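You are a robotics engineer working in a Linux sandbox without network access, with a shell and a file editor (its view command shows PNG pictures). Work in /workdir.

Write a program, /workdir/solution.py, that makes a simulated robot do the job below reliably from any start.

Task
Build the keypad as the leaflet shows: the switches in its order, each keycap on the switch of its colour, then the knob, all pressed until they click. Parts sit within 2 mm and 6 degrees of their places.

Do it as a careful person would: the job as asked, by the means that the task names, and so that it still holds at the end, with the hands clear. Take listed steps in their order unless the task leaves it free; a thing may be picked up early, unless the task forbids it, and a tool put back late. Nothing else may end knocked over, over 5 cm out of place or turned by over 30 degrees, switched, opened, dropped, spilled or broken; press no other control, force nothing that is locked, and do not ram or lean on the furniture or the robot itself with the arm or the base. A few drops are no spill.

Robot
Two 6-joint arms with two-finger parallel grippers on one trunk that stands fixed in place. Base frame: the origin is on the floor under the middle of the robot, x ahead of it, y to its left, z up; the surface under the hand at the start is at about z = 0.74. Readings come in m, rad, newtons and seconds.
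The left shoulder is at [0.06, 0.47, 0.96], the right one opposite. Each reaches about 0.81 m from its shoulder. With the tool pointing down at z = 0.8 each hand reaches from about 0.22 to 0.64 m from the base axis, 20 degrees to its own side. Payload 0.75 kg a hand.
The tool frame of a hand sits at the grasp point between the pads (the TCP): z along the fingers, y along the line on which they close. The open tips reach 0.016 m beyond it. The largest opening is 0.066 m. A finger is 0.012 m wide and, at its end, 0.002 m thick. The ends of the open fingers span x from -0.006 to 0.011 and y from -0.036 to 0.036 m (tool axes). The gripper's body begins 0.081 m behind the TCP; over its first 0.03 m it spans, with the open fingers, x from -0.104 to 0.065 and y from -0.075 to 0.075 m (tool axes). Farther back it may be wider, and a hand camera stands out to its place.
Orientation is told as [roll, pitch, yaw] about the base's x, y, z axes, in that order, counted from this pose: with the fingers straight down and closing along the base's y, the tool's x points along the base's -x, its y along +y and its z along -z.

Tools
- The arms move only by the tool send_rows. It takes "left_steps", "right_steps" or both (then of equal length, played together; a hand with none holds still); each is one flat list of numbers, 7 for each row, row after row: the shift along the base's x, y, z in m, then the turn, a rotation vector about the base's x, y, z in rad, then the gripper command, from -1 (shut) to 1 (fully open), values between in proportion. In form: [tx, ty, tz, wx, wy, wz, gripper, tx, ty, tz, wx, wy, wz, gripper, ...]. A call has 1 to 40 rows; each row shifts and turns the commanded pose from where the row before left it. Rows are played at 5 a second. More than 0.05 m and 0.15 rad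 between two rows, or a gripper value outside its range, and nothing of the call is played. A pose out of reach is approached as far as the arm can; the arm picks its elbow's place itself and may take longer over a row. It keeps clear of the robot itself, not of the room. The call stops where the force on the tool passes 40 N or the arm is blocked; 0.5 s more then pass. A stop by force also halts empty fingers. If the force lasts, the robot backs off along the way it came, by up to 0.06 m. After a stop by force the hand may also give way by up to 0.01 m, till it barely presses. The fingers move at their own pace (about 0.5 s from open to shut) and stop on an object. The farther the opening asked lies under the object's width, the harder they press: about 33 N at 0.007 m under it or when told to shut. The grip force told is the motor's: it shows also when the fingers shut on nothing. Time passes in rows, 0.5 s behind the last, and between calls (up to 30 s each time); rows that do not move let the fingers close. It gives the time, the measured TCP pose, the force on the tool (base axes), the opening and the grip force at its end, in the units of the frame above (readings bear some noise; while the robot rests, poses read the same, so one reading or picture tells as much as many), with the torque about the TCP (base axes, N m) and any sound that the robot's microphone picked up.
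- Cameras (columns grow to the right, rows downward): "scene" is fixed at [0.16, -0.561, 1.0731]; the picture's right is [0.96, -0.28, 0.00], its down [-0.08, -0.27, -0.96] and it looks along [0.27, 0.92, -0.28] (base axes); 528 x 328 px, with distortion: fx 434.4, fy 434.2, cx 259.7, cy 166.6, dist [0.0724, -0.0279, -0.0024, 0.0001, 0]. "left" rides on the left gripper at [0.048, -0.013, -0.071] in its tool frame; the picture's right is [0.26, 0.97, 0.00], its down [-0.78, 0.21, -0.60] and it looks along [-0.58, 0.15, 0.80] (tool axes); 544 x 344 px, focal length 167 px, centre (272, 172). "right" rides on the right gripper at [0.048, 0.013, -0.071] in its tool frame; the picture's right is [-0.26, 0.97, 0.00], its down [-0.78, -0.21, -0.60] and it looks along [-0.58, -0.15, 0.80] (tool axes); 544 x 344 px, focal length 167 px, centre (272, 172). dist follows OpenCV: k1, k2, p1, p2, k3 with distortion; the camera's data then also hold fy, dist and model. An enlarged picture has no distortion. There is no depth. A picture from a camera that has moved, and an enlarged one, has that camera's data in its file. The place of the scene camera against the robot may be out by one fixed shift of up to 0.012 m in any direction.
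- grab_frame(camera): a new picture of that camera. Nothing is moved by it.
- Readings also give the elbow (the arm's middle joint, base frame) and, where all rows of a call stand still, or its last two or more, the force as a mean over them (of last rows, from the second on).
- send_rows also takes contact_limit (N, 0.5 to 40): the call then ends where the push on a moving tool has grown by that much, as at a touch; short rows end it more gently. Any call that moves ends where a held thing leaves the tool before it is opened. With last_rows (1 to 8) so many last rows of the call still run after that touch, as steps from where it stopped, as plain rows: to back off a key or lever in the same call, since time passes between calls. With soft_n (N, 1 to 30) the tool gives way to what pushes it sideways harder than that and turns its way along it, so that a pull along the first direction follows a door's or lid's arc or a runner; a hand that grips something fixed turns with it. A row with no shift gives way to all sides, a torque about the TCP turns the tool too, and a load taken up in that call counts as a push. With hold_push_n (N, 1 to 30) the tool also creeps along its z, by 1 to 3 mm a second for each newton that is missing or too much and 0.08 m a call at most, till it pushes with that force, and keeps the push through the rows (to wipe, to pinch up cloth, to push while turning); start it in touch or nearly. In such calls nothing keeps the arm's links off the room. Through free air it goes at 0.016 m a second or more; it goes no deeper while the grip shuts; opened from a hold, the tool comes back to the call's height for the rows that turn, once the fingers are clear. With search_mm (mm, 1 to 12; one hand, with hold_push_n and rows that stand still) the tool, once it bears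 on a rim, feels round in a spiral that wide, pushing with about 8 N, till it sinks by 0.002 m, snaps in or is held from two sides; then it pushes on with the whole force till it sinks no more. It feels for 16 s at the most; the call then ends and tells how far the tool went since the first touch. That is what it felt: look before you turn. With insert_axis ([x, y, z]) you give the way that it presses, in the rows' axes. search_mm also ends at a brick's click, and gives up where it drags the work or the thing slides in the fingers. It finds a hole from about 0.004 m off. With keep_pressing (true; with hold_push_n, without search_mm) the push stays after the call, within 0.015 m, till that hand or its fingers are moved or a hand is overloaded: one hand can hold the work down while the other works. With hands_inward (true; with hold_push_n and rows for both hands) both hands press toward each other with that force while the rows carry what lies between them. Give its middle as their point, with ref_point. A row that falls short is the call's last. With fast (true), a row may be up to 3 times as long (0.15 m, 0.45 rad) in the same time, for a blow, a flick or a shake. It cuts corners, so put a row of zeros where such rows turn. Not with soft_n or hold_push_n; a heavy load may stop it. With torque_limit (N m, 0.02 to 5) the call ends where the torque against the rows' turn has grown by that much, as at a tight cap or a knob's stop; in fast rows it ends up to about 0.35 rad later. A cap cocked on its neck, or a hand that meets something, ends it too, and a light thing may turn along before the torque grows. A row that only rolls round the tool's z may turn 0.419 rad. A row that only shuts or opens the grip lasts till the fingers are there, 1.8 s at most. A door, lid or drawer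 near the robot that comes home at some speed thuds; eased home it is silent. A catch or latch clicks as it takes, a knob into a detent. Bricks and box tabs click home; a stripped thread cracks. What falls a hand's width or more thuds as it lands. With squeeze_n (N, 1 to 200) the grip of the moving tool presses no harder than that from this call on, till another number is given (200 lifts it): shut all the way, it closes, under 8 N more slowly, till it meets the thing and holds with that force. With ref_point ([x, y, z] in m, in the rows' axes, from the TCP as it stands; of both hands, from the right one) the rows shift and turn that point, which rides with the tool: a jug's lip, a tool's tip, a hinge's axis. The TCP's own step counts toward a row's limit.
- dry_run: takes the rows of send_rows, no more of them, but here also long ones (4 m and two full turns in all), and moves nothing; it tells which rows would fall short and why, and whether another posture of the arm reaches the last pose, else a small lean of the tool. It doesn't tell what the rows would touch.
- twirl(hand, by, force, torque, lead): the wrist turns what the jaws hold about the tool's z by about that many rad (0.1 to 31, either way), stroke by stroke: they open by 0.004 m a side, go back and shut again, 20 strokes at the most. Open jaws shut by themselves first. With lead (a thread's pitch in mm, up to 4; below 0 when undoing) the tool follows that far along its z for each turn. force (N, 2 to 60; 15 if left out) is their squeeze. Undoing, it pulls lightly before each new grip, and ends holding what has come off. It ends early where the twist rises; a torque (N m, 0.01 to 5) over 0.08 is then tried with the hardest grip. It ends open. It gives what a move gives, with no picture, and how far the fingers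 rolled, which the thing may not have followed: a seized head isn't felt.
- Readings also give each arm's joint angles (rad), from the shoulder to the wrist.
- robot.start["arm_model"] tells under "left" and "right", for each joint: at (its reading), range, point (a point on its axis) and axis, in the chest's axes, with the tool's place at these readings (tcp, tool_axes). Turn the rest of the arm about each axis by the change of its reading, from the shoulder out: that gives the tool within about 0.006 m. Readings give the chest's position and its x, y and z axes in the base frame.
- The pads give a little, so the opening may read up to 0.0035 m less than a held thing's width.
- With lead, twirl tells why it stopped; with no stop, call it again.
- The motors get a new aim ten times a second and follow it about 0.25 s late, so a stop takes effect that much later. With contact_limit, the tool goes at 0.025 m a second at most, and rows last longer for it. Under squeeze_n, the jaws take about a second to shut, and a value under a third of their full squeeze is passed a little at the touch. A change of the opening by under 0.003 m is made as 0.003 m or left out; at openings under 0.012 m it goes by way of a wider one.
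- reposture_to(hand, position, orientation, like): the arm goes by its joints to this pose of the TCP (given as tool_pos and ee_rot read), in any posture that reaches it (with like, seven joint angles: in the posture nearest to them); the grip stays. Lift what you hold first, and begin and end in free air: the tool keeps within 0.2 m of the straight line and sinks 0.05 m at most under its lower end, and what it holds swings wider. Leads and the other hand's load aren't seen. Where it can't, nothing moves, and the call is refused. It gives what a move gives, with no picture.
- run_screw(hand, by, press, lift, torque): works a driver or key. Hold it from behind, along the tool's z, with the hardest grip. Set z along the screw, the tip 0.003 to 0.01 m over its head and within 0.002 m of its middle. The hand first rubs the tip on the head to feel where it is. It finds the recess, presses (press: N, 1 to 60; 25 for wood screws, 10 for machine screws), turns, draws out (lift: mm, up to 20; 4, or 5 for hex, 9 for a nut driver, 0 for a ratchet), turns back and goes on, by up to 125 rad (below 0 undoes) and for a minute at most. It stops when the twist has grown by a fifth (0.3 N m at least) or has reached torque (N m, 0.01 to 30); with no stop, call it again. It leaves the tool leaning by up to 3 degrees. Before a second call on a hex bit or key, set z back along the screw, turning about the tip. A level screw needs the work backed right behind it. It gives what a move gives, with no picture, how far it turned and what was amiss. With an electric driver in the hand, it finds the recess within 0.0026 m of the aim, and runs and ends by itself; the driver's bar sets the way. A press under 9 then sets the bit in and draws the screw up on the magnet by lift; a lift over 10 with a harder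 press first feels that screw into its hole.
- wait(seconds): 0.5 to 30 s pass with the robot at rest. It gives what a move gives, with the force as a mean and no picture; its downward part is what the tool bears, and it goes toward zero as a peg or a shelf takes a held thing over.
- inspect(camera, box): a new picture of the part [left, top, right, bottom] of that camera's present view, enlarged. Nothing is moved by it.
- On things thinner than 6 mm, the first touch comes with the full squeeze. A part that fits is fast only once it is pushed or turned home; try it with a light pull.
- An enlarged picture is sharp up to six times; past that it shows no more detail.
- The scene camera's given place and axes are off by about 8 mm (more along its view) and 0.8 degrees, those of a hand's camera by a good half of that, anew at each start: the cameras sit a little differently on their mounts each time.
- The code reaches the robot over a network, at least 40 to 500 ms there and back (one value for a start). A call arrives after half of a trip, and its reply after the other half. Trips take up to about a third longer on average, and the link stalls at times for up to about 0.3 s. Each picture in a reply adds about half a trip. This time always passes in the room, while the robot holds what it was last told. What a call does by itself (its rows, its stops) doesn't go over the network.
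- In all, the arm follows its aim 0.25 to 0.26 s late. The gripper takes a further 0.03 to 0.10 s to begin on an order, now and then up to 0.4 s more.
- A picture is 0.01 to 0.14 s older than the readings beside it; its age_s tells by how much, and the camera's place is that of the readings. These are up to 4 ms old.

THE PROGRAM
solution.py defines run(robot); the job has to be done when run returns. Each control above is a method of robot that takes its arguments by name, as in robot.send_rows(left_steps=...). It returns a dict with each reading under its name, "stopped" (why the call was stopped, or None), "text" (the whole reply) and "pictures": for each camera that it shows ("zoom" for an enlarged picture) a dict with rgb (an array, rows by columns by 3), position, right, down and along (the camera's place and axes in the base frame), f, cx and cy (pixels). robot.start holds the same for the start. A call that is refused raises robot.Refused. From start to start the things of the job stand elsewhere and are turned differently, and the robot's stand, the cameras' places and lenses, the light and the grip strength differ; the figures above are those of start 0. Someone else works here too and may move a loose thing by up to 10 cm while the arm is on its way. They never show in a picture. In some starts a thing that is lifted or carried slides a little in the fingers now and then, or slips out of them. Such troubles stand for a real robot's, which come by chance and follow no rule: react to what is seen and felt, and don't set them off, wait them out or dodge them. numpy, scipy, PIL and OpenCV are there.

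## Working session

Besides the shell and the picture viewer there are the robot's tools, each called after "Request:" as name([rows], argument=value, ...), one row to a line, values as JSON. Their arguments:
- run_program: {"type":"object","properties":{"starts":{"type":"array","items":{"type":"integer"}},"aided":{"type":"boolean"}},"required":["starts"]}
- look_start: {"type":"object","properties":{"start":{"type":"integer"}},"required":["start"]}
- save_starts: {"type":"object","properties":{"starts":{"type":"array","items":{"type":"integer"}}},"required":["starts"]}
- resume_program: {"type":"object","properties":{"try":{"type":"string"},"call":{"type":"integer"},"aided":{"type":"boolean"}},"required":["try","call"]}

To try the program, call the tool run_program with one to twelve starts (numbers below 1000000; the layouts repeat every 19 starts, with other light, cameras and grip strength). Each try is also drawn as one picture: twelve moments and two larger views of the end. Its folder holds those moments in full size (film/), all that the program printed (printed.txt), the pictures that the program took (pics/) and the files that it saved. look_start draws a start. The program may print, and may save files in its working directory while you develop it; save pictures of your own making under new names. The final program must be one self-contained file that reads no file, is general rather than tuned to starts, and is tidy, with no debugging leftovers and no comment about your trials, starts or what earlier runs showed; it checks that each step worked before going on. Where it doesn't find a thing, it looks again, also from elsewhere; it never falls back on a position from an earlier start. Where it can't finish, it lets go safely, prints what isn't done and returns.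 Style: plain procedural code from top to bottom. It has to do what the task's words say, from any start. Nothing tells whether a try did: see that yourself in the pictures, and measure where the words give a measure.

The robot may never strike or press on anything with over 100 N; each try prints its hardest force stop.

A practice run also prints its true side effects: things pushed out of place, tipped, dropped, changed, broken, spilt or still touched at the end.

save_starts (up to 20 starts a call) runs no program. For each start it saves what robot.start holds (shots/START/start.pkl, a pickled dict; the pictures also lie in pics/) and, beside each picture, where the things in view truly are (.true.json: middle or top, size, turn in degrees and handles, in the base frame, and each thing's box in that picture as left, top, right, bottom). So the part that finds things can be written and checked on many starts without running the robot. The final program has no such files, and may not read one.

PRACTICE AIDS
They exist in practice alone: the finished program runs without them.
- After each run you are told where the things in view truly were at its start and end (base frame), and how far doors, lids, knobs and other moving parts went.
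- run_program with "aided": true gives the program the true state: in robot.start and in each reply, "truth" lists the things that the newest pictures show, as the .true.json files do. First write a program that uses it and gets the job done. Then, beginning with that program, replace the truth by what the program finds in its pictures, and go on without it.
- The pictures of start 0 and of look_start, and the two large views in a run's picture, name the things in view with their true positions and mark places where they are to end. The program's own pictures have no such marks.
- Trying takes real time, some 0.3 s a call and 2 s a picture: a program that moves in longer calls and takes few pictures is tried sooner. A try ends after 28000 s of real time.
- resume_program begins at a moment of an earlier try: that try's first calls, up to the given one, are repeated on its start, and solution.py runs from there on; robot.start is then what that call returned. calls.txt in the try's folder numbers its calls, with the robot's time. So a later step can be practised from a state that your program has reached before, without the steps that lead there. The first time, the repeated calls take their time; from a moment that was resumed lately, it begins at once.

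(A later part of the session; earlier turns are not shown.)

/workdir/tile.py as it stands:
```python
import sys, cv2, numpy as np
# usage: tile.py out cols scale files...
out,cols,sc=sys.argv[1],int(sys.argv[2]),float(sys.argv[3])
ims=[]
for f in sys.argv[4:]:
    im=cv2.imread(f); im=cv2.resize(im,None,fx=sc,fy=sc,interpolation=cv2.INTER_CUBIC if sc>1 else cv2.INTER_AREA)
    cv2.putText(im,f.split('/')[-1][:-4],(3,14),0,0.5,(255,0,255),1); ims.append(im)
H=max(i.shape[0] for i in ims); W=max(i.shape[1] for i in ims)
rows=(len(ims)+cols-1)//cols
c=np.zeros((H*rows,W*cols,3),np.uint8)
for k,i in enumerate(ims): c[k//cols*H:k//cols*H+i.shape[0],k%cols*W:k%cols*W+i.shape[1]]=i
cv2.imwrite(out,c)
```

```bash
cd /workdir && ls runs | tail -20 && ls runs/025_start194 | head -30 && ls runs/025_start194/film && cat st_ins.py st2.py fitlib.py show.sh && python3 st_ins.py switch 025_start194 025_start207 025_start201 025_start195 025_start192 025_start203 | cut -c1-200
```

```text
020_start101
020_start102
020_start103
020_start104
020_start108
020_start109
020_start112
021_start0
022_start0
023_start192
023_start195
023_start201
023_start203
024_start4
025_start192
025_start194
025_start195
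025_start201
025_start203
025_start207
001_scan.jpg
002_read_leaflet.jpg
003_scan.jpg
004_scan.jpg
005_scan.jpg
006_scan.jpg
007_scan.jpg
008_scan.jpg
009_scan.jpg
010_fingers.jpg
011_scan.jpg
012_locate_case.jpg
013_locate_case.jpg
014_sight_keypad.jpg
014_sight_keypad1.jpg
015_scan.jpg
016_locate_case.jpg
017_locate_case.jpg
018_sight_keypad.jpg
018_sight_keypad1.jpg
019_scan.jpg
020_locate_case.jpg
021_locate_case.jpg
022_scan.jpg
023_identify.jpg
024_scan.jpg
025_scan.jpg
026_scan.jpg
027_scan.jpg
028_scan.jpg
00_0s.png
01_41s.png
02_84s.png
03_142s.png
04_200s.png
05_284s.png
06_389s.png
07_535s.png
08_704s.png
09_871s.png
10_1022s.png
11_1144s.png
import sys,glob,re,numpy as np
np.set_printoptions(precision=2,suppress=True,linewidth=200)
num=lambda s:np.array([float(x) for x in re.findall(r'-?\d+\.?\d*',s)])
rows=[]
for f in sorted(sum([glob.glob(f'runs/{r}*/dev.txt') for r in sys.argv[2:]],[])):
    for l in open(f):
        if l.startswith('PICK'): lean=float(l.split()[4])
        if l.startswith('  aim miss'): aim=num(l)
        if l.startswith('  at rim'): rim=num(l)
        if l.startswith('  lowered'): low=num(l)
        if l.startswith('  INSERT '+sys.argv[1]):
            e=num(l); rows.append((f[5:17],lean,rim,low,e,'True' in l))
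for f,lean,rim,low,e,c in sorted(rows,key=lambda r:np.abs(r[3][:2]).max()):
    print(f,f'{lean:5.2f}','rim',rim[:3],'low',low[:3],'yaw',low[5],'end',e[:3],'CLICK' if c else 'in' if e[2]<3.3 else 'MISS')
import sys,glob,re,numpy as np
np.set_printoptions(precision=1,suppress=True,linewidth=200,sign=' ',floatmode='fixed')
num=lambda s:np.array([float(x) for x in re.findall(r'-?\d+\.?\d*',s)])
for f in sorted(sum([glob.glob(f'runs/{r}*/dev.txt') for r in sys.argv[1:]],[])):
    L=open(f).read().split('\n'); kind=None
    for i,l in enumerate(L):
        if l.startswith('LOCATE'): kind=l.split()[-1]
        if l.startswith('  at rim') and kind=='switch':
            j=i; steps=[]
            while 'INSERT' not in L[j] and j<len(L)-1: j+=1
            mv=[x for x in L[i-1:j] if x.startswith('      ')]
            at=[num(x.split(' at ')[1].split(']')[0]) for x in mv]; side=1 if ' l t' in mv[0] else -1
            o=at[0][:2]-[60,470*side]; r=np.linalg.norm(o); o/=r; a=np.array([-o[1],o[0]]); Rm=np.array([[*o,0],[*a,0],[0,0,1]])
            nl=sum('<lower' in x for x in mv)
            print(f[10:17],int(r),'rim',num(l)[:3],'steps',*[Rm@(q-p) for p,q in zip(at[:nl],at[1:nl+1])],'| low',num([x for x in L[i:j] if 'lowered' in x][0])[:3],'end',num(L[j])[:3],'CLICK' if 'True' in L[j] else 'in' if num(L[j])[2]<3 else 'MISS')
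import pickle,cv2,numpy as np,glob
import whole as S, dev
def load(r):
    f=open(glob.glob(f'/workdir/runs/{r}*/fits.pkl')[0],'rb'); o=[]
    while True:
        try: x=pickle.load(f)
        except EOFError: return o
        o.append(x)
def ready(x):
    for p in x['pics']:
        if 'rgb' not in p:
            p['rgb']=cv2.imdecode(p['png'],1); p['smooth']=cv2.GaussianBlur(p['rgb'].astype(np.float32),(0,0),.7)
    return x['pics']
#!/bin/bash
# show.sh run pattern...  : tile the overlay pictures
d=$(ls -d runs/${1}* | tail -1); shift; f=""; for p in "$@"; do f="$f $(ls $d/${p}*.jpg)"; done; python3 tile.py tmp/t.png ${COLS:-3} ${SC:-1.0} $f
025_start201  0.00 rim [-0.33  0.81  6.25] low [-0.11 -0.05  1.05] yaw -0.13 end [-0.2  -0.11  1.05] in
025_start192  0.26 rim [-0.    0.08  4.63] low [-0.12 -0.09  3.14] yaw 0.06 end [-0.42 -0.5   3.05] in
025_start203  0.26 rim [-0.36 -0.69  5.55] low [ 0.18 -0.1   3.15] yaw 0.0 end [0.58 0.03 1.85] in
025_start194  0.13 rim [1.09 0.19 5.08] low [-0.14  0.22  2.69] yaw 0.24 end [-0.25  0.21  2.68] in
025_start203  0.00 rim [-0.49 -1.71  5.86] low [ 0.22 -0.19  1.97] yaw -0.09 end [ 0.31 -0.19  1.87] in
025_start192  0.26 rim [0.25 0.87 4.87] low [-0.25 -0.28  2.8 ] yaw -0.05 end [-0.4  -0.73  2.64] in
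025_start195  0.13 rim [0.66 0.24 5.94] low [-0.19  0.32  1.85] yaw -0.04 end [-0.23  0.4   1.83] in
025_start195  0.00 rim [-0.3   0.39  5.72] low [0.33 0.04 2.02] yaw 0.07 end [ 0.41 -0.03  2.02] in
025_start192  0.00 rim [-0.13  0.47  5.06] low [ 0.4  -0.2   0.96] yaw 0.21 end [ 0.36 -0.33  0.85] in
025_start203  0.00 rim [-1.03 -0.4   5.35] low [ 0.41 -0.09  0.94] yaw -0.16 end [ 0.5  -0.4   1.25] in
025_start203  0.00 rim [-1.64 -0.59  5.03] low [ 0.42 -0.22  1.52] yaw -0.18 end [ 0.44 -0.17  1.43] in
025_start192  0.00 rim [-0.33  1.18  5.  ] low [ 0.14 -0.43  2.2 ] yaw -0.15 end [ 0.72 -0.12  1.2 ] in
025_start195  0.00 rim [-0.4  -0.58  4.82] low [-0.45  0.05  1.52] yaw -0.02 end [-0.55  0.48  1.51] in
025_start207  0.26 rim [-0.22  0.34  4.99] low [0.34 0.45 4.78] yaw 0.37 end [1.27 0.3  4.77] MISS
025_start201  0.00 rim [-0.81 -0.19  4.87] low [0.03 0.47 1.27] yaw -0.11 end [0.23 0.52 0.67] CLICK
025_start192  0.00 rim [0.95 0.7  3.55] low [ 0.48 -0.13  1.55] yaw 0.34 end [ 0.13 -1.69  1.55] in
025_start194  0.00 rim [-0.07  0.29  4.91] low [-0.32 -0.57  1.21] yaw -0.25 end [-0.31 -0.66  1.1 ] in
025_start195  0.00 rim [-0.69 -0.97  6.5 ] low [ 0.61 -0.59  3.79] yaw 0.05 end [-0.    0.47  0.9 ] in
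025_start192  0.26 rim [1.15 0.45 4.99] low [ 0.63 -0.29  3.02] yaw -0.16 end [-0.52 -1.57  3.12] in
025_start203  0.00 rim [-0.19 -0.05  5.71] low [0.66 0.15 3.6 ] yaw 0.31 end [0.37 0.06 0.71] in
025_start201  0.00 rim [1.34 0.86 7.65] low [0.68 0.59 1.56] yaw 0.1 end [0.78 0.72 1.46] in
025_start201  0.00 rim [ 0.2  -0.33  5.73] low [0.54 0.69 3.71] yaw 0.14 end [0.17 0.22 0.51] CLICK
025_start194  0.00 rim [0.84 0.79 5.15] low [-0.6  -0.71  0.86] yaw 0.11 end [-0.67 -0.69  0.76] in
025_start194  0.26 rim [-0.11 -0.09  5.45] low [-0.76 -0.62  3.56] yaw -0.22 end [-0.9  -0.94  3.73] MISS
025_start207  0.00 rim [-0.89 -0.1   5.47] low [0.84 0.13 1.37] yaw 0.49 end [0.95 0.07 1.27] in
025_start194  0.26 rim [ 1.23 -0.33  5.54] low [-0.92 -0.56  3.56] yaw 0.11 end [-2.3  -2.79  3.66] MISS
025_start207  0.26 rim [0.42 0.42 5.14] low [0.92 0.34 4.14] yaw -0.19 end [1.26 0.45 3.96] MISS
025_start194  0.26 rim [0.63 0.37 4.66] low [-0.98 -0.75  3.56] yaw -0.26 end [-1.39 -0.91  3.65] MISS
025_start207  0.00 rim [-0.78 -0.64  4.71] low [ 0.98 -0.    2.2 ] yaw -0.2 end [0.76 0.   2.  ] in
025_start194  0.26 rim [ 0.26 -0.3   4.48] low [-0.39 -1.    3.59] yaw 0.3 end [-0.46 -1.17  3.66] MISS
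025_start207  0.00 rim [0.03 0.87 5.58] low [1.   0.86 2.97] yaw -0.06 end [1.1  0.83 2.88] in
025_start194  0.26 rim [-0.06  0.66  5.15] low [-1.01 -0.34  3.97] yaw 0.69 end [-1.05 -0.6   3.92] MISS
025_start201  0.00 rim [-0.77  0.31  5.02] low [-0.22  1.02  3.91] yaw 0.43 end [0.28 1.37 1.11] in
025_start207  0.00 rim [-0.11  0.02  6.  ] low [1.04 0.25 2.4 ] yaw -0.26 end [1.09 0.43 2.42] in
025_start192  0.26 rim [-0.17 -1.66  8.78] low [-0.32 -1.08  4.5 ] yaw -0.14 end [-0.43 -0.31  2.29] in
025_start207  0.00 rim [-0.71  0.28  5.  ] low [1.16 0.41 1.19] yaw -0.2 end [1.14 0.32 1.1 ] in
025_start195  0.13 rim [0.64 0.8  6.06] low [1.19 0.32 3.86] yaw 0.31 end [0.47 0.34 0.68] in
025_start194  0.26 rim [-0.2  -0.88  6.62] low [-1.2  -0.62  4.62] yaw -0.21 end [-1.11 -0.73  4.17] MISS
025_start194  0.26 rim [-0.53  0.87  4.99] low [-1.25 -0.47  3.  ] yaw 0.19 end [-1.57 -1.32  2.96] in
025_start207  0.26 rim [0.34 0.82 4.61] low [1.36 0.92 3.99] yaw -0.25 end [1.3  0.84 3.98] MISS
025_start207  0.26 rim [0.37 0.27 5.1 ] low [1.39 0.17 4.09] yaw 0.02 end [1.38 0.2  4.02] MISS
025_start207  0.26 rim [ 0.6  -0.02  4.91] low [1.42 0.22 3.9 ] yaw -0.12 end [1.51 0.08 3.94] MISS
025_start194  0.00 rim [0.6  1.66 4.58] low [0.56 1.58 4.57] yaw -0.27 end [0.52 1.33 4.16] MISS
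025_start194  0.00 rim [-1.68 -1.02  4.41] low [-1.68 -1.03  4.32] yaw 0.4 end [-1.38 -0.19  1.28] in
025_start207  0.00 rim [-2.31  0.94  5.21] low [-2.18  0.87  5.11] yaw 0.1 end [-1.89  1.43  4.42] MISS
025_start207  0.00 rim [-2.37  0.62  4.8 ] low [-2.37  0.59  4.7 ] yaw 0.23 end [-2.1   0.61  4.41] MISS
025_start207  0.26 rim [ 0.9  -3.23 15.89] low [ 1.02 -3.17 15.49] yaw 0.42 end [ 1.08 -3.1  15.39] MISS
```

View /workdir/start0/pics/000_scene.png

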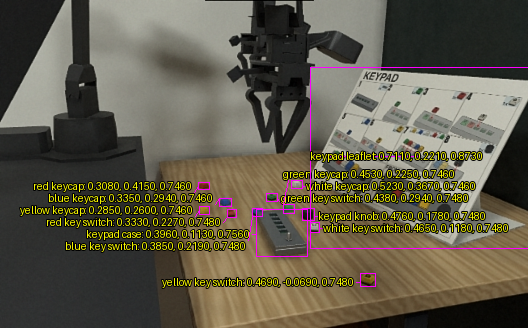

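```bash
cd /workdir && grep -n "INSERT switch\|lowered" runs/025_start194/dev.txt | head -30 | cut -c1-150; head -5 runs/025_start194/calls.txt | cut -c1-200; wc -l runs/025_start194/calls.txt; grep -n "search_mm" -r *.py tmp/*.py 2>/dev/null | head
```

```text
380:  lowered [-1.2  -0.62  4.62 -0.3  -0.44 -0.21] [-1.7  7.8  7.6]
385:  INSERT switch False [-1.11 -0.73  4.17 -0.32 -0.78 -0.5 ]
407:  lowered [-0.76 -0.62  3.56 -0.01 -0.34 -0.22] [-4.1  8.7  6.3]
413:  INSERT switch False [-0.9  -0.94  3.73 -0.2  -0.57 -0.86]
453:  lowered [-0.98 -0.75  3.56  0.72 -0.4  -0.26] [-3.3 10.4  8.1]
458:  INSERT switch False [-1.39 -0.91  3.65  0.55 -0.46 -0.5 ]
480:  lowered [-1.01 -0.34  3.97 -0.5  -0.12  0.69] [-1.8  6.9  7.5]
485:  INSERT switch False [-1.05 -0.6   3.92 -0.75 -0.52  0.06]
507:  lowered [-0.39 -1.    3.59  0.18 -0.22  0.3 ] [-2.7  9.   8.5]
512:  INSERT switch False [-0.46 -1.17  3.66 -0.05 -0.51  0.07]
534:  lowered [-0.92 -0.56  3.56 -0.45 -0.22  0.11] [-2.9  8.8  6.7]
539:  INSERT switch False [-2.3  -2.79  3.66 -0.79 -0.16  0.09]
597:  lowered [-1.25 -0.47  3.   -0.27 -0.64  0.19] [-0.6  7.8  5.2]
602:  INSERT switch False [-1.57 -1.32  2.96 -0.4  -1.03 -0.13]
685:  lowered [-0.14  0.22  2.69 -1.02  0.39  0.24] [0.  4.9 8.5]
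689:  INSERT switch False [-0.25  0.21  2.68 -1.15  0.28 -0.03]
760:  lowered [-0.6  -0.71  0.86  0.12 -1.2   0.11] [-2.3  8.4  5.4]
766:  INSERT switch False [-0.67 -0.69  0.76  0.47 -1.21  0.29]
835:  lowered [ 0.56  1.58  4.57 -0.96  0.07 -0.27] [-0.7  3.   9.9]
841:  INSERT switch False [ 0.52  1.33  4.16 -1.07 -0.05 -0.1 ]
864:  lowered [-0.32 -0.57  1.21  0.19 -0.48 -0.25] [-3.2  8.1  8.2]
869:  INSERT switch False [-0.31 -0.66  1.1   0.42 -0.54 -0.13]
953:  lowered [-1.68 -1.03  4.32  0.87 -0.55  0.4 ] [-1.6  3.   8.2]
960:  INSERT switch False [-1.38 -0.19  1.28  1.16 -0.55  0.35]
1048:  lowered [0.14 0.49 0.82 0.26 0.01 0.3 ] [-1.3  6.7  4.8]
1124:  lowered [ 0.05  0.61  0.51  0.61 -0.35 -0.57] [-3.6  9.1  6.5]
1201:  lowered [-0.4  -0.9  -0.24  0.79 -0.3   0.06] [-3.   8.9  7.5]
1260:  lowered [-0.22 -0.72  0.46 -0.26  0.29  0.1 ] [-2.5  5.9  5.5]
1318:  lowered [-0.58 -0.16  1.47  0.02  0.51  0.41] [-2.5  6.2  4.2]
1435:  lowered [ 0.19 -0.22  0.92 -0.12 -0.98 -0.18] [-0.5  2.4 10. ]
1 0.1 s grab_frame
2 0.2 s grab_frame
3 4.5 s send_rows
4 7.5 s send_rows
5 7.5 s inspect
911 runs/025_start194/calls.txt
```

```bash
cd /workdir && sed -n 388,414p runs/025_start194/dev.txt | cut -c1-200; sed -n 1,5p runs/025_start194/printed.txt; cat exp3.py | head -40
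```

```text
      sweep<run_in l t394.5 at [228.   26.7 791.5] lag [ 1.31  6.89 -1.68  1.53 -0.7   0.72] F [-0.7  3.7  0.4] w 14.4
  fit sight_held [0.89] vs guess [ 0.06  0.15 -0.63 -0.48  0.04  0.15] tilt [-1.5  1.   0. ] 1.6
     [075]
  held [ -0.91   0.11   0.68  -1.21 -14.97   0.37] width 0.0144
  fit sight_keypad [0.88 0.88 0.88] vs guess [ 1.49 -1.34  0.2  -0.31  0.23 -1.81] tilt [-1.5  1.   0. ] 1.6
     [076]
      sweep<run_in l t396.6 at [225.   23.6 776.3] lag [ 1.07  9.09 -3.39  1.98 -0.37  0.39] F [-2.5  6.1  1.6] w 14.4
      creep<<genexpr> l t397.8 at [224.2  19.7 773.2] lag [ 0.69  9.13 -3.33  1.89 -0.45  0.13] F [-2.6  5.8  1.8] w 14.4
      creep<<genexpr> l t399.0 at [224.3  18.1 768.8] lag [ 1.18  9.18 -2.68  1.93 -0.49  0.19] F [-2.6  5.7  1. ] w 14.4
  fit sight_keypad [0.86] vs guess [-0.47 -0.11 -0.08  0.04 -0.04 -0.06] tilt [-1.2  0.8  0. ] 1.1
     [077]
  fit sight_held [0.88] vs guess [ 0.03 -0.14  0.56  0.05 -0.55  0.21] tilt [-1.2  0.8  0. ] 1.2
     [078]
  held [ -1.13   0.01   1.2   -1.57 -15.41   0.54] width 0.0144
  aim miss [-0.52 -0.16  0.   -0.47  0.22  0.34]
      creep<<genexpr> l t400.7 at [222.5  16.4 763. ] lag [ 0.99  9.09 -2.48  1.81 -0.53  0.1 ] F [-1.5  5.4  1.4] w 14.4
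  at rim [-0.11 -0.09  5.45 -0.01 -0.46 -0.33] [-1.5  5.4  1.4]
      creep<lower l t401.7 at [222.4  15.7 761.2] lag [ 1.02  8.68 -1.77  1.73 -0.44  0.21] F [-2.6  6.3  2.6] w 14.4
      creep<lower l t402.7 at [222.4  15.6 761.1] lag [ 1.17  8.9   0.63  1.73 -0.44  0.21] F [-4.1  8.7  6.3] w 14.4
  lowered [-0.76 -0.62  3.56 -0.01 -0.34 -0.22] [-4.1  8.7  6.3]
      press<insert l t403.6 at [222.5  15.5 761.1] lag [ 0.51  4.41  5.81  0.86 -0.28  0.76] F [-2.1  6.  13.7] w 14.4
      press<insert l t404.6 at [222.5  15.5 761.1] lag [ 0.18  2.29  8.38  0.55 -0.35  0.6 ] F [-3.7  8.  13.3] w 14.4
      press<insert l t405.6 at [222.5  15.6 760.9] lag [-0.18  0.12 10.88  0.05 -0.29  0.45] F [-3.3  6.1 17.6] w 14.4
  pressed False [-3.3  6.1 17.6] cmd 8.0
      press<insert l t406.6 at [222.6  15.2 761.3] lag [ 1.3   8.57  0.8   1.76 -0.73 -0.43] F [-2.   7.7  6.1] w 14.4
  INSERT switch False [-0.9  -0.94  3.73 -0.2  -0.57 -0.86]
  travel left 0.065 [7, 1, 1]
The keypad is built.

def run(robot):
    arm=new_arm(robot,'left'); r=new_arm(robot,'right')
    world = {"arms": [arm,r], "main": None, "case": None, "leaflet": None, "order": None, "seated": [], "spots": [], "table": np.zeros(GRID.shape[:2], bool)}
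    park(world,r)
    travel(world,arm,spin(0,[.3,.02,.93]),.93)
    for yaw in (0,-np.pi/2):
      for z in (.745,.76,.78):
        for x in (.26,.24,.23,.22,.21,.2,.19,.18):
            aims=[spin(yaw,[.3,.02,.93]),spin(yaw,[.3,.02,z]),spin(yaw,[x,.02,z])]
            rows=[[*gap(a @ inv(TIPS), b @ inv(TIPS)),0] for a,b in zip([arm['aim']]+aims,aims)]
            t=robot.dry_run(left_steps=[float(v) for row in rows for v in row])['text']
            log(yaw,z,x,t[:330].replace('\n',' / '))
    for x in (.24,.3):
        travel(world,arm,spin(0,[x,.02,1.0]),1.0); robot.grab_frame(camera='left'); robot.grab_frame(camera='scene')
```

```bash
cd /workdir && grep -n " 40[0-9]\.[0-9] s" runs/025_start194/calls.txt; cat > tmp/e1.py <<'EOF'
import numpy as np
def run(robot):
    s=robot.start
    print(s['left_tool_pos'],s['left_wrist_force'])
    r=robot.send_rows(left_steps=[0,0,0,0,0,0,-1]*3,hold_push_n=8,search_mm=2.5,insert_axis=[0,0,-1])
    print(r['text'])
    robot.inspect(camera='left',box=[200,120,380,234])
EOF
cp tmp/e1.py solution.py
```

```text
242:242 400.7 s send_rows
243:243 401.7 s send_rows
244:244 402.7 s send_rows
245:245 403.6 s send_rows
246:246 404.6 s send_rows
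247:247 405.6 s send_rows
248:248 406.6 s send_rows
249:249 409.2 s send_rows
```

Request:
resume_program(try="025_start194", call=244)

```text
start 194: the program ran to its end; ended at 420 s after 2 calls; force stops 0; side effects: keypad case is still touched; keypad green switch is still touched; picture: runs/026_start194/film.png
truly, at the start (base frame, m): keypad case middle [0.237, 0.037, 0.756], turned 87.0 degrees; green key switch middle [0.23, -0.077, 0.748], turned -166.0 degrees; green keycap middle [0.449, 0.266, 0.746], turned 75.0 degrees; red key switch middle [0.398, 0.185, 0.748], turned -36.0 degrees; red keycap middle [0.318, 0.156, 0.746], turned -53.0 degrees; white key switch middle [0.336, 0.053, 0.748], turned -85.0 degrees; white keycap middle [0.288, 0.369, 0.746], turned 161.0 degrees; blue key switch middle [0.332, 0.214, 0.748], turned 105.0 degrees; blue keycap middle [0.264, 0.313, 0.746], turned -103.0 degrees; yellow key switch middle [0.456, 0.093, 0.748], turned 72.0 degrees; yellow keycap middle [0.348, 0.108, 0.746], turned -47.0 degrees; keypad knob middle [0.32, 0.012, 0.748], turned 66.0 degrees; keypad leaflet middle [0.622, 0.106, 0.873], turned -102.0 degrees
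truly, at the end (base frame, m): keypad case middle [0.263, 0.053, 0.756], turned 45.0 degrees; green key switch middle [0.223, 0.015, 0.765], turned -47.0 degrees; green keycap middle [0.449, 0.266, 0.746], turned 75.0 degrees; red key switch middle [0.398, 0.185, 0.748], turned -36.0 degrees; red keycap middle [0.318, 0.156, 0.746], turned -53.0 degrees; white key switch middle [0.336, 0.053, 0.748], turned -85.0 degrees; white keycap middle [0.288, 0.369, 0.746], turned 161.0 degrees; blue key switch middle [0.332, 0.214, 0.748], turned 105.0 degrees; blue keycap middle [0.264, 0.313, 0.746], turned -103.0 degrees; yellow key switch middle [0.456, 0.093, 0.748], turned 72.0 degrees; yellow keycap middle [0.348, 0.108, 0.746], turned -47.0 degrees; keypad knob middle [0.32, 0.012, 0.748], turned 66.0 degrees; speaker volume knob middle [0.525, -0.495, 0.91], turned to 0.0 degrees (shut 0.0, open 270.0); keypad leaflet middle [0.622, 0.106, 0.873], turned -102.0 degrees; black speaker middle [0.522, -0.545, 0.825], turned -93.0 degrees
truly, parts that move: speaker volume knob turns from 0 (shut) to 270 (open) degrees: 0 at the start, 0 to 0 on the way, 0 at the end
[0.2276, 0.0198, 0.7748] [-3.1, 9.8, 6.5]
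time: 419.4
left_tool_pos: [0.2272, 0.0196, 0.7745]
left_ee_rot: [0.031, 0.253, 0.719]
left_wrist_force: [-6.2, 3.7, 7.0]
left_mean force: [-1.26, 0.82, 9.78]
left_wrist_torque: [-0.11, 0.04, 0.24]
left_grip_width: 0.0144
left_gripper_force: 32.9
left_joint angles: [1.112, 0.686, 0.0, 1.555, 0.326, 0.892, 1.62]
left_elbow: [0.1649, 0.258, 1.154]
right_tool_pos: [0.2631, -0.3242, 1.0735]
right_ee_rot: [0.009, -0.012, -0.021]
right_wrist_force: [0.0, -0.8, -0.7]
right_mean force: [0.01, -0.06, 0.03]
right_wrist_torque: [0.0, -0.04, -0.02]
right_grip_width: 0.066
right_gripper_force: 0.1
right_joint angles: [0.623, -0.37, 0.0, 1.901, 0.0, 1.595, 0.644]
right_elbow: [0.0169, -0.501, 1.2609]
left joints allow a turn about the tool's z of: [4.538, -1.396]
the left tool went since the first touch: [-0.0003, -0.0004, -0.0001]
chest position: [-0.0001, 0.0002, 0.96]
chest axes: [[1.0, 0.0, 0.0001], [0.0, 1.0, 0.0], [-0.0001, 0.0, 1.0]]
```

```bash
cd /workdir && python3 st2.py 025_start194 025_start207 025_start201 025_start195 025_start192 025_start203 | cut -c1-190
```

```text
tart192 562 rim [ 0.9  0.7  3.5] steps [ 0.8 -0.0 -1.8] [ 0.1 -0.0 -0.2] | low [ 0.5 -0.1  1.6] end [ 0.1 -1.7  1.6] in
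tart192 573 rim [-0.3  1.2  5.0] steps [ 0.4  0.7 -1.6] [ 0.9  0.5 -1.2] | low [ 0.1 -0.4  2.2] end [ 0.7 -0.1  1.2] in
tart192 580 rim [-0.1  0.5  5.1] steps [-0.2  0.2 -2.7] [ 0.5  0.5 -1.3] [ 0.1  0.1 -0.1] | low [ 0.4 -0.2  1.0] end [ 0.4 -0.3  0.8] in
tart192 591 rim [-0.0  0.1  4.6] steps [ 0.1  0.3 -1.3] [ 0.2 -0.2 -0.2] | low [-0.1 -0.1  3.1] end [-0.4 -0.5  3.0] MISS
tart192 591 rim [ 1.1  0.5  5.0] steps [ 0.8  0.2 -1.5] [ 0.0 -0.2 -0.4] | low [ 0.6 -0.3  3.0] end [-0.5 -1.6  3.1] MISS
tart192 592 rim [ 0.2  0.9  4.9] steps [ 1.1  0.5 -1.9] [ 0.2 -0.2 -0.2] | low [-0.2 -0.3  2.8] end [-0.4 -0.7  2.6] in
tart192 605 rim [-0.2 -1.7  8.8] steps [-0.7 -0.0 -4.0] [ 0.3 -0.2 -0.1] [ 0.0 -0.2 -0.2] | low [-0.3 -1.1  4.5] end [-0.4 -0.3  2.3] in
tart194 482 rim [-0.2 -0.9  6.6] steps [-0.0 -0.9 -2.0] [ 0.1 -0.0  0.0] | low [-1.2 -0.6  4.6] end [-1.1 -0.7  4.2] MISS
tart194 481 rim [-0.1 -0.1  5.5] steps [ 0.6 -0.3 -1.8] [ 0.1 -0.0 -0.1] | low [-0.8 -0.6  3.6] end [-0.9 -0.9  3.7] MISS
tart194 481 rim [ 0.6  0.4  4.7] steps [ 1.6 -1.0 -1.0] [ 0.1 -0.0 -0.1] | low [-1.0 -0.8  3.6] end [-1.4 -0.9  3.6] MISS
tart194 482 rim [-0.1  0.7  5.2] steps [ 0.5 -0.5 -1.1] [ 0.9  0.0 -0.1] | low [-1.0 -0.3  4.0] end [-1.1 -0.6  3.9] MISS
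tart194 482 rim [ 0.3 -0.3  4.5] steps [ 0.8 -0.3 -0.8] [ 0.2 -0.1 -0.1] | low [-0.4 -1.0  3.6] end [-0.5 -1.2  3.7] MISS
tart194 483 rim [ 1.2 -0.3  5.5] steps [ 0.6 -1.8 -1.9] [ 0.4 -0.0 -0.1] | low [-0.9 -0.6  3.6] end [-2.3 -2.8  3.7] MISS
tart194 485 rim [-0.5  0.9  5.0] steps [ 1.4 -0.1 -1.9] [ 0.2 -0.1  0.0] | low [-1.2 -0.5  3.0] end [-1.6 -1.3  3.0] in
tart194 479 rim [ 1.1  0.2  5.1] steps [ 0.4 -1.1 -2.3] [ 0.0  0.0  0.0] | low [-0.1  0.2  2.7] end [-0.2  0.2  2.7] in
tart194 472 rim [ 0.8  0.8  5.2] steps [ 1.2 -0.2 -2.4] [ 0.6 -0.5 -1.7] [ 0.2 -0.1 -0.2] | low [-0.6 -0.7  0.9] end [-0.7 -0.7  0.8] in
tart194 464 rim [ 0.6  1.7  4.6] steps [ 0.1  0.0  0.0] | low [ 0.6  1.6  4.6] end [ 0.5  1.3  4.2] MISS
tart194 466 rim [-0.1  0.3  4.9] steps [ 0.4  0.0 -2.4] [ 0.1 -0.0 -1.3] [ 0.4  0.0  0.0] | low [-0.3 -0.6  1.2] end [-0.3 -0.7  1.1] in
tart194 460 rim [-1.7 -1.0  4.4] steps [ 0.0  0.0 -0.1] | low [-1.7 -1.0  4.3] end [-1.4 -0.2  1.3] in
tart195 592 rim [ 0.7  0.2  5.9] steps [ 0.3  0.6 -2.0] [ 0.4 -0.2 -2.0] [ 0.1  0.1 -0.1] | low [-0.2  0.3  1.9] end [-0.2  0.4  1.8] in
tart195 579 rim [-0.4 -0.6  4.8] steps [ 0.2 -0.1 -1.1] [ 0.2 -0.3 -2.2] [ 0.0  0.0  0.0] | low [-0.5  0.1  1.5] end [-0.6  0.5  1.5] in
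tart195 569 rim [-0.7 -1.0  6.5] steps [ 1.2  1.6 -2.0] [-0.4 -0.5 -0.7] | low [ 0.6 -0.6  3.8] end [-0.0  0.5  0.9] in
tart195 557 rim [ 0.6  0.8  6.1] steps [ 1.0  0.1 -0.7] [-0.3 -0.0 -1.5] | low [ 1.2  0.3  3.9] end [ 0.5  0.3  0.7] in
tart195 543 rim [-0.3  0.4  5.7] steps [-0.0  0.1 -2.4] [ 0.8  0.2 -1.2] [-0.1 -0.1 -0.1] | low [ 0.3  0.0  2.0] end [ 0.4 -0.0  2.0] in
tart201 518 rim [-0.8  0.3  5.0] steps [ 0.7  0.1 -0.9] [ 0.2 -0.1 -0.2] | low [-0.2  1.0  3.9] end [ 0.3  1.4  1.1] in
tart201 529 rim [-0.8 -0.2  4.9] steps [ 0.3 -0.3 -2.1] [ 0.4  0.1 -1.2] [ 0.4 -0.0 -0.3] | low [ 0.0  0.5  1.3] end [ 0.2  0.5  0.7] CLICK
tart201 543 rim [ 0.2 -0.3  5.7] steps [ 1.1  0.4 -1.1] [-0.0  0.1 -1.0] | low [ 0.5  0.7  3.7] end [ 0.2  0.2  0.5] CLICK
tart201 556 rim [ 1.3  0.9  7.7] steps [-0.4  0.5 -3.1] [-0.3 -0.1 -3.0] [ 0.1 -0.0  0.0] | low [ 0.7  0.6  1.6] end [ 0.8  0.7  1.5] in
tart201 566 rim [-0.3  0.8  6.2] steps [-0.3  0.5 -3.0] [ 0.6  0.4 -2.1] [ 0.2 -0.1 -0.1] | low [-0.1 -0.1  1.1] end [-0.2 -0.1  1.1] in
tart203 437 rim [-1.6 -0.6  5.0] steps [ 1.4  0.1 -2.2] [ 0.5 -0.2 -1.2] [ 0.2 -0.1 -0.1] | low [ 0.4 -0.2  1.5] end [ 0.4 -0.2  1.4] in
tart203 456 rim [-0.2 -0.1  5.7] steps [ 0.8  0.0 -2.0] [ 0.1 -0.1 -0.1] | low [ 0.7  0.1  3.6] end [ 0.4  0.1  0.7] in
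tart203 476 rim [-0.4 -0.7  5.5] steps [ 0.4  0.6 -2.2] [ 0.3 -0.2 -0.1] | low [ 0.2 -0.1  3.1] end [ 0.6  0.0  1.9] in
tart203 493 rim [-0.5 -1.7  5.9] steps [ 0.3  1.1 -2.7] [ 0.4  0.1 -1.1] [ 0.3 -0.0 -0.1] | low [ 0.2 -0.2  2.0] end [ 0.3 -0.2  1.9] in
tart203 511 rim [-1.0 -0.4  5.3] steps [ 0.7 -0.0 -2.6] [ 0.4  0.1 -1.8] [ 0.4 -0.1  0.0] | low [ 0.4 -0.1  0.9] end [ 0.5 -0.4  1.2] in
tart207 559 rim [-2.3  0.9  5.2] steps [ 0.1  0.0 -0.1] | low [-2.2  0.9  5.1] end [-1.9  1.4  4.4] MISS
tart207 561 rim [-0.8 -0.6  4.7] steps [ 1.0  1.0 -2.4] [ 0.6  0.0 -0.1] | low [ 1.0 -0.0  2.2] end [ 0.8  0.0  2.0] in
tart207 543 rim [-0.1  0.0  6.0] steps [ 0.3  0.1 -2.5] [ 0.7  0.4 -1.0] [ 0.1 -0.1 -0.1] | low [ 1.0  0.2  2.4] end [ 1.1  0.4  2.4] in
tart207 522 rim [-0.9 -0.1  5.5] steps [ 1.1  0.6 -2.1] [ 0.5  0.1 -1.9] [ 0.0  0.0 -0.1] | low [ 0.8  0.1  1.4] end [ 0.9  0.1  1.3] in
tart207 503 rim [-2.4  0.6  4.8] steps [-0.1 -0.1 -0.1] | low [-2.4  0.6  4.7] end [-2.1  0.6  4.4] MISS
tart207 504 rim [-0.7  0.3  5.0] steps [ 1.2  0.8 -1.7] [ 0.6 -0.3 -2.1] [ 0.1  0.1  0.0] | low [ 1.2  0.4  1.2] end [ 1.1  0.3  1.1] in
tart207 485 rim [ 0.6 -0.0  4.9] steps [ 0.2  0.4 -0.9] [ 0.5  0.1 -0.1] | low [ 1.4  0.2  3.9] end [ 1.5  0.1  3.9] MISS
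tart207 485 rim [ 0.3  0.8  4.6] steps [ 0.8  0.3 -0.5] [ 0.2  0.1 -0.1] | low [ 1.4  0.9  4.0] end [ 1.3  0.8  4.0] MISS
tart207 485 rim [ 0.4  0.4  5.1] steps [-0.1 -0.1 -1.0] [ 0.6  0.2  0.0] | low [ 0.9  0.3  4.1] end [ 1.3  0.5  4.0] MISS
tart207 485 rim [ 0.4  0.3  5.1] steps [ 0.4  0.2 -0.9] [ 0.6  0.0 -0.1] | low [ 1.4  0.2  4.1] end [ 1.4  0.2  4.0] MISS
tart207 485 rim [-0.2  0.3  5.0] steps [ 0.6  0.3 -0.2] | low [ 0.3  0.5  4.8] end [ 1.3  0.3  4.8] MISS
tart207 488 rim [ 0.9 -3.2 15.9] steps [ 0.2  0.1 -0.4] | low [ 1.0 -3.2 15.5] end [ 1.1 -3.1 15.4] MISS
tart207 486 rim [ 0.0  0.9  5.6] steps [ 0.6 -0.0 -1.8] [ 0.3  0.4 -0.8] | low [ 1.0  0.9  3.0] end [ 1.1  0.8  2.9] in
```

```bash
cd /workdir && cat > tmp/lagst.py <<'EOF'
import sys,glob,re,numpy as np
np.set_printoptions(precision=2,suppress=True,linewidth=200,sign=' ',floatmode='fixed')
num=lambda s:np.array([float(x) for x in re.findall(r'-?\d+\.?\d*',s)])
seqs=[]
for f in sorted(sum([glob.glob(f'runs/{r}*/dev.txt') for r in sys.argv[1:]],[])):
    cur=[]
    for l in open(f):
        if l.startswith('      ') and ' at [' in l:
            name=l.split()[0]
            at=num(l.split(' at ')[1].split(']')[0]); lag=num(l.split(' lag ')[1].split(']')[0]); side=1 if ' l t' in l else -1
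            if name=='sweep<run_in': cur=[(at,lag,side)]
            elif name.startswith('creep<<gen') and cur:
                cur.append((at,lag,side))
                if len(cur)==4: seqs.append(cur); cur=[]
            else: cur=[]
D=[]
for s in seqs:
    at=s[0][0]; o=at[:2]-[60,470*s[0][2]]; r=np.linalg.norm(o); o/=r; a=np.array([-o[1],o[0]])
    sg=np.sign(a@(s[-1][0]-s[0][0])[:2]); Rm=np.array([[*o,0],[*(a*sg),0],[0,0,1]])
    D.append([Rm@(x[1][:3]-s[0][1][:3]) for x in s])
D=np.array(D); print(len(D))
for ax,n in enumerate(('out','across','z')):
    X=D[:,:,ax]; d=np.diff(X,axis=1)
    print(n,'mean step',d.mean(0),'sd',d.std(0),'corr',np.corrcoef(d.T)[[0,1,0],[1,2,2]])
    A=np.c_[X[:,0]-X[:,2],X[:,1]-X[:,2],np.ones(len(X))]; c=np.linalg.lstsq(A,X[:,3]-X[:,2],rcond=None)[0]
    print('   regress',c,'resid',(X[:,3]-X[:,2]-A@c).std())
EOF
python3 tmp/lagst.py 022 023 024 025
```

```text
275
out mean step [ 0.17  0.08 -0.01] sd [ 1.05  0.63  0.82] corr [ 0.13  0.02 -0.43]
   regress [ 0.35 -0.45  0.04] resid 0.7390773826152086
across mean step [-0.03 -0.11 -0.07] sd [ 0.52  0.51  0.57] corr [-0.17 -0.17 -0.13]
   regress [ 0.17  0.05 -0.10] resid 0.551263682090517
z mean step [ 0.13  0.10  0.26] sd [ 0.95  0.70  1.02] corr [-0.05  0.04 -0.14]
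   regress [ 0.15 -0.19  0.28] resid 1.0070826423761277
```

```bash
cd /workdir && n=$(grep -n "15.89" runs/025_start207/dev.txt | head -1 | cut -d: -f1); sed -n $((n-48)),$((n+8))p runs/025_start207/dev.txt | grep -v "^     \[" | cut -c1-190
```

```text
  fit sight_keypad [0.86 0.86 0.85] vs guess [-0.66 -0.11 -0.79 -0.06 -0.01  0.1 ] tilt [-3.2 -2.1  0. ] -0.4
      sweep<run_in r t544.6 at [ 417.  -148.   776.5] lag [-2.8  -4.73  0.62  0.12  1.14  0.22] F [-5.4 -6.   1.1] w 14.3
      creep<<genexpr> r t545.9 at [ 417.4 -145.2  772.7] lag [-2.54 -4.22  0.8   0.06  1.05  0.24] F [-4.8 -6.9  1.1] w 14.3
      creep<<genexpr> r t547.1 at [ 418.  -144.1  768.1] lag [-1.76 -4.44  1.47  0.16  0.99  0.13] F [-4.2 -5.1  1.6] w 14.3
  fit sight_keypad [0.83] vs guess [ 0.79  0.01 -0.06  0.03  0.07 -0.15] tilt [-2.9 -2.3  0. ] 0.1
  fit sight_held [0.89] vs guess [-0.07 -0.    0.28  0.25 -0.05 -0.07] tilt [-2.8 -2.5  0. ] 0.0
  held [  1.12  -0.13   1.89   0.63 -15.73   0.14] width 0.0143
  aim miss [ 0.16  0.72  0.   -0.16  0.18 -0.36]
      creep<<genexpr> r t549.1 at [ 417.7 -142.2  762. ] lag [-1.95 -5.06  1.73  0.06  1.05  0.24] F [-4.8 -5.2  1.5] w 14.3
  at rim [-0.22  0.34  4.99  0.06 -0.16  0.5 ] [-4.8 -5.2  1.5]
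      creep<lower r t550.1 at [ 417.9 -141.6  761.8] lag [-1.78 -4.88  4.01  0.19  1.04  0.12] F [-5.4 -7.1  4.7] w 14.3
  lowered [ 0.34  0.45  4.78  0.12 -0.29  0.37] [-5.4 -7.1  4.7]
      press<insert r t551.1 at [ 418.3 -141.2  761.7] lag [-0.01 -3.71  8.61  0.4   0.65  0.16] F [-3.1 -4.8  8.6] w 14.3
      press<insert r t552.2 at [ 418.7 -140.7  761.6] lag [ 1.74 -2.43 13.21  0.6   0.27 -0.02] F [-5.9 -6.9 13.8] w 14.3
      press<insert r t553.2 at [ 418.5 -140.8  761.7] lag [ 2.2  -2.18 15.68  0.57  0.19 -0.  ] F [-1.4 -4.2 16.9] w 14.3
  pressed False [-1.4 -4.2 16.9] cmd 10.0
      press<insert r t554.3 at [ 418.5 -140.9  761.8] lag [-1.16 -4.15  4.    0.24  0.88 -0.08] F [-3.  -3.   6.5] w 14.3
  INSERT switch False [ 1.27  0.3   4.77  0.   -0.41  0.18]
  travel right 0.065 [7, 1, 1]
      sweep<travel r t556.9 at [ 417.  -157.1  798. ] lag [-4.08  0.33 -4.79 -0.13  1.22 -0.05] F [ 5.3  5.2 -0.6] w 14.3
      sweep<run_in r t558.6 at [ 418.  -151.9  793. ] lag [-2.07 -4.25  1.52  0.41  1.2  -0.27] F [-4.7 -6.   0.8] w 14.3
  fit sight_held [0.85] vs guess [ 0.06 -0.   -0.24 -0.16  0.15  0.03] tilt [-2.8 -2.5  0. ] 0.0
  held [  1.22  -0.18   1.67   0.68 -15.52   0.18] width 0.0143
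  fit sight_keypad [0.74 0.74 0.74] vs guess [-1.38 -1.07 -5.59 -0.65  0.48  1.73] tilt [-2.8 -2.5  0. ] 0.0
      sweep<run_in r t561.1 at [ 418.4 -148.4  774.8] lag [-2.22 -5.    1.25  0.41  1.51 -0.12] F [-6.  -6.2  1.7] w 14.3
      creep<<genexpr> r t562.3 at [ 418.8 -145.3  770.4] lag [-2.09 -4.73  1.45  0.41  1.51 -0.12] F [-6.  -6.3  2.9] w 14.3
      creep<<genexpr> r t563.6 at [ 418.7 -143.9  766. ] lag [-2.1  -4.85  2.25  0.3   1.31 -0.23] F [-6.6 -6.1  3.5] w 14.3
  fit sight_keypad [0.59] vs guess [ 1.41  0.61 -2.61  0.09  0.05 -0.28] tilt [-0.6 -4.5  0. ] 3.3
  fit sight_held [0.91] vs guess [-0.07 -0.02  0.23  0.15 -0.08 -0.03] tilt [ 0.8 -6.1  0. ] 4.2
  held [  1.12  -0.14   1.88   0.69 -15.69   0.14] width 0.0143
  aim miss [ 1.42  0.44  0.    0.24  0.15 -0.23]
      sweep<run_in r t566.0 at [ 419.  -146.   771.7] lag [-3.35 -4.69  0.53  0.23  1.08  0.12] F [-6.3 -6.2  2.4] w 14.3
      creep<<genexpr> r t567.0 at [ 420.6 -144.2  768.3] lag [-3.15 -4.31  0.42  0.23  1.08  0.12] F [-5.8 -6.   2.5] w 14.3
      creep<<genexpr> r t568.2 at [ 421.8 -143.3  766.9] lag [-1.82 -4.77  3.99  0.3   0.98  0.02] F [-6.8 -6.2  5.9] w 14.3
  fit sight_keypad [0.56] vs guess [ 1.54  1.71 -2.86  0.12  0.05 -0.25] tilt [ 0.8 -6.1  0. ] 4.2
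  fit sight_held [0.94] vs guess [-0.03 -0.01  0.09  0.03 -0.05  0.04] tilt [ 2.1 -7.5  0. ] 5.4
  held [  1.08  -0.12   1.96   0.67 -15.74   0.18] width 0.0143
  aim miss [ 0.63  1.11  0.    0.29  0.48 -0.4 ]
      creep<<genexpr> r t570.6 at [ 422.5 -142.3  767.6] lag [-1.53 -8.73 15.18 -0.3   1.2  -0.07] F [-13.4 -13.6  20. ] w 14.3
  at rim [ 0.9  -3.23 15.89 -0.46  0.47  0.42] [-13.4 -13.6  20. ]
      creep<lower r t571.6 at [ 422.6 -142.1  767.2] lag [-1.45 -8.88 17.28 -0.3   1.2  -0.07] F [-13.2 -13.4  21.7] w 14.3
  lowered [ 1.02 -3.17 15.49 -0.46  0.47  0.42] [-13.2 -13.4  21.7]
  pressed False [-13.2 -13.4  21.7] cmd 0
      press<insert r t572.5 at [ 422.6 -142.   767.1] lag [-1.45 -8.78 17.18 -0.3   1.2  -0.07] F [-13.11 -13.86  23.13] w 14.3
  INSERT switch False [ 1.08 -3.1  15.39 -0.46  0.47  0.42]
ASIDE True True
  aside [ 371.12 -105.31  743.35] [-13.96   7.31   0.  ] [0. 0. 0.]
  travel right 0.065 [6, 2, 1]
```

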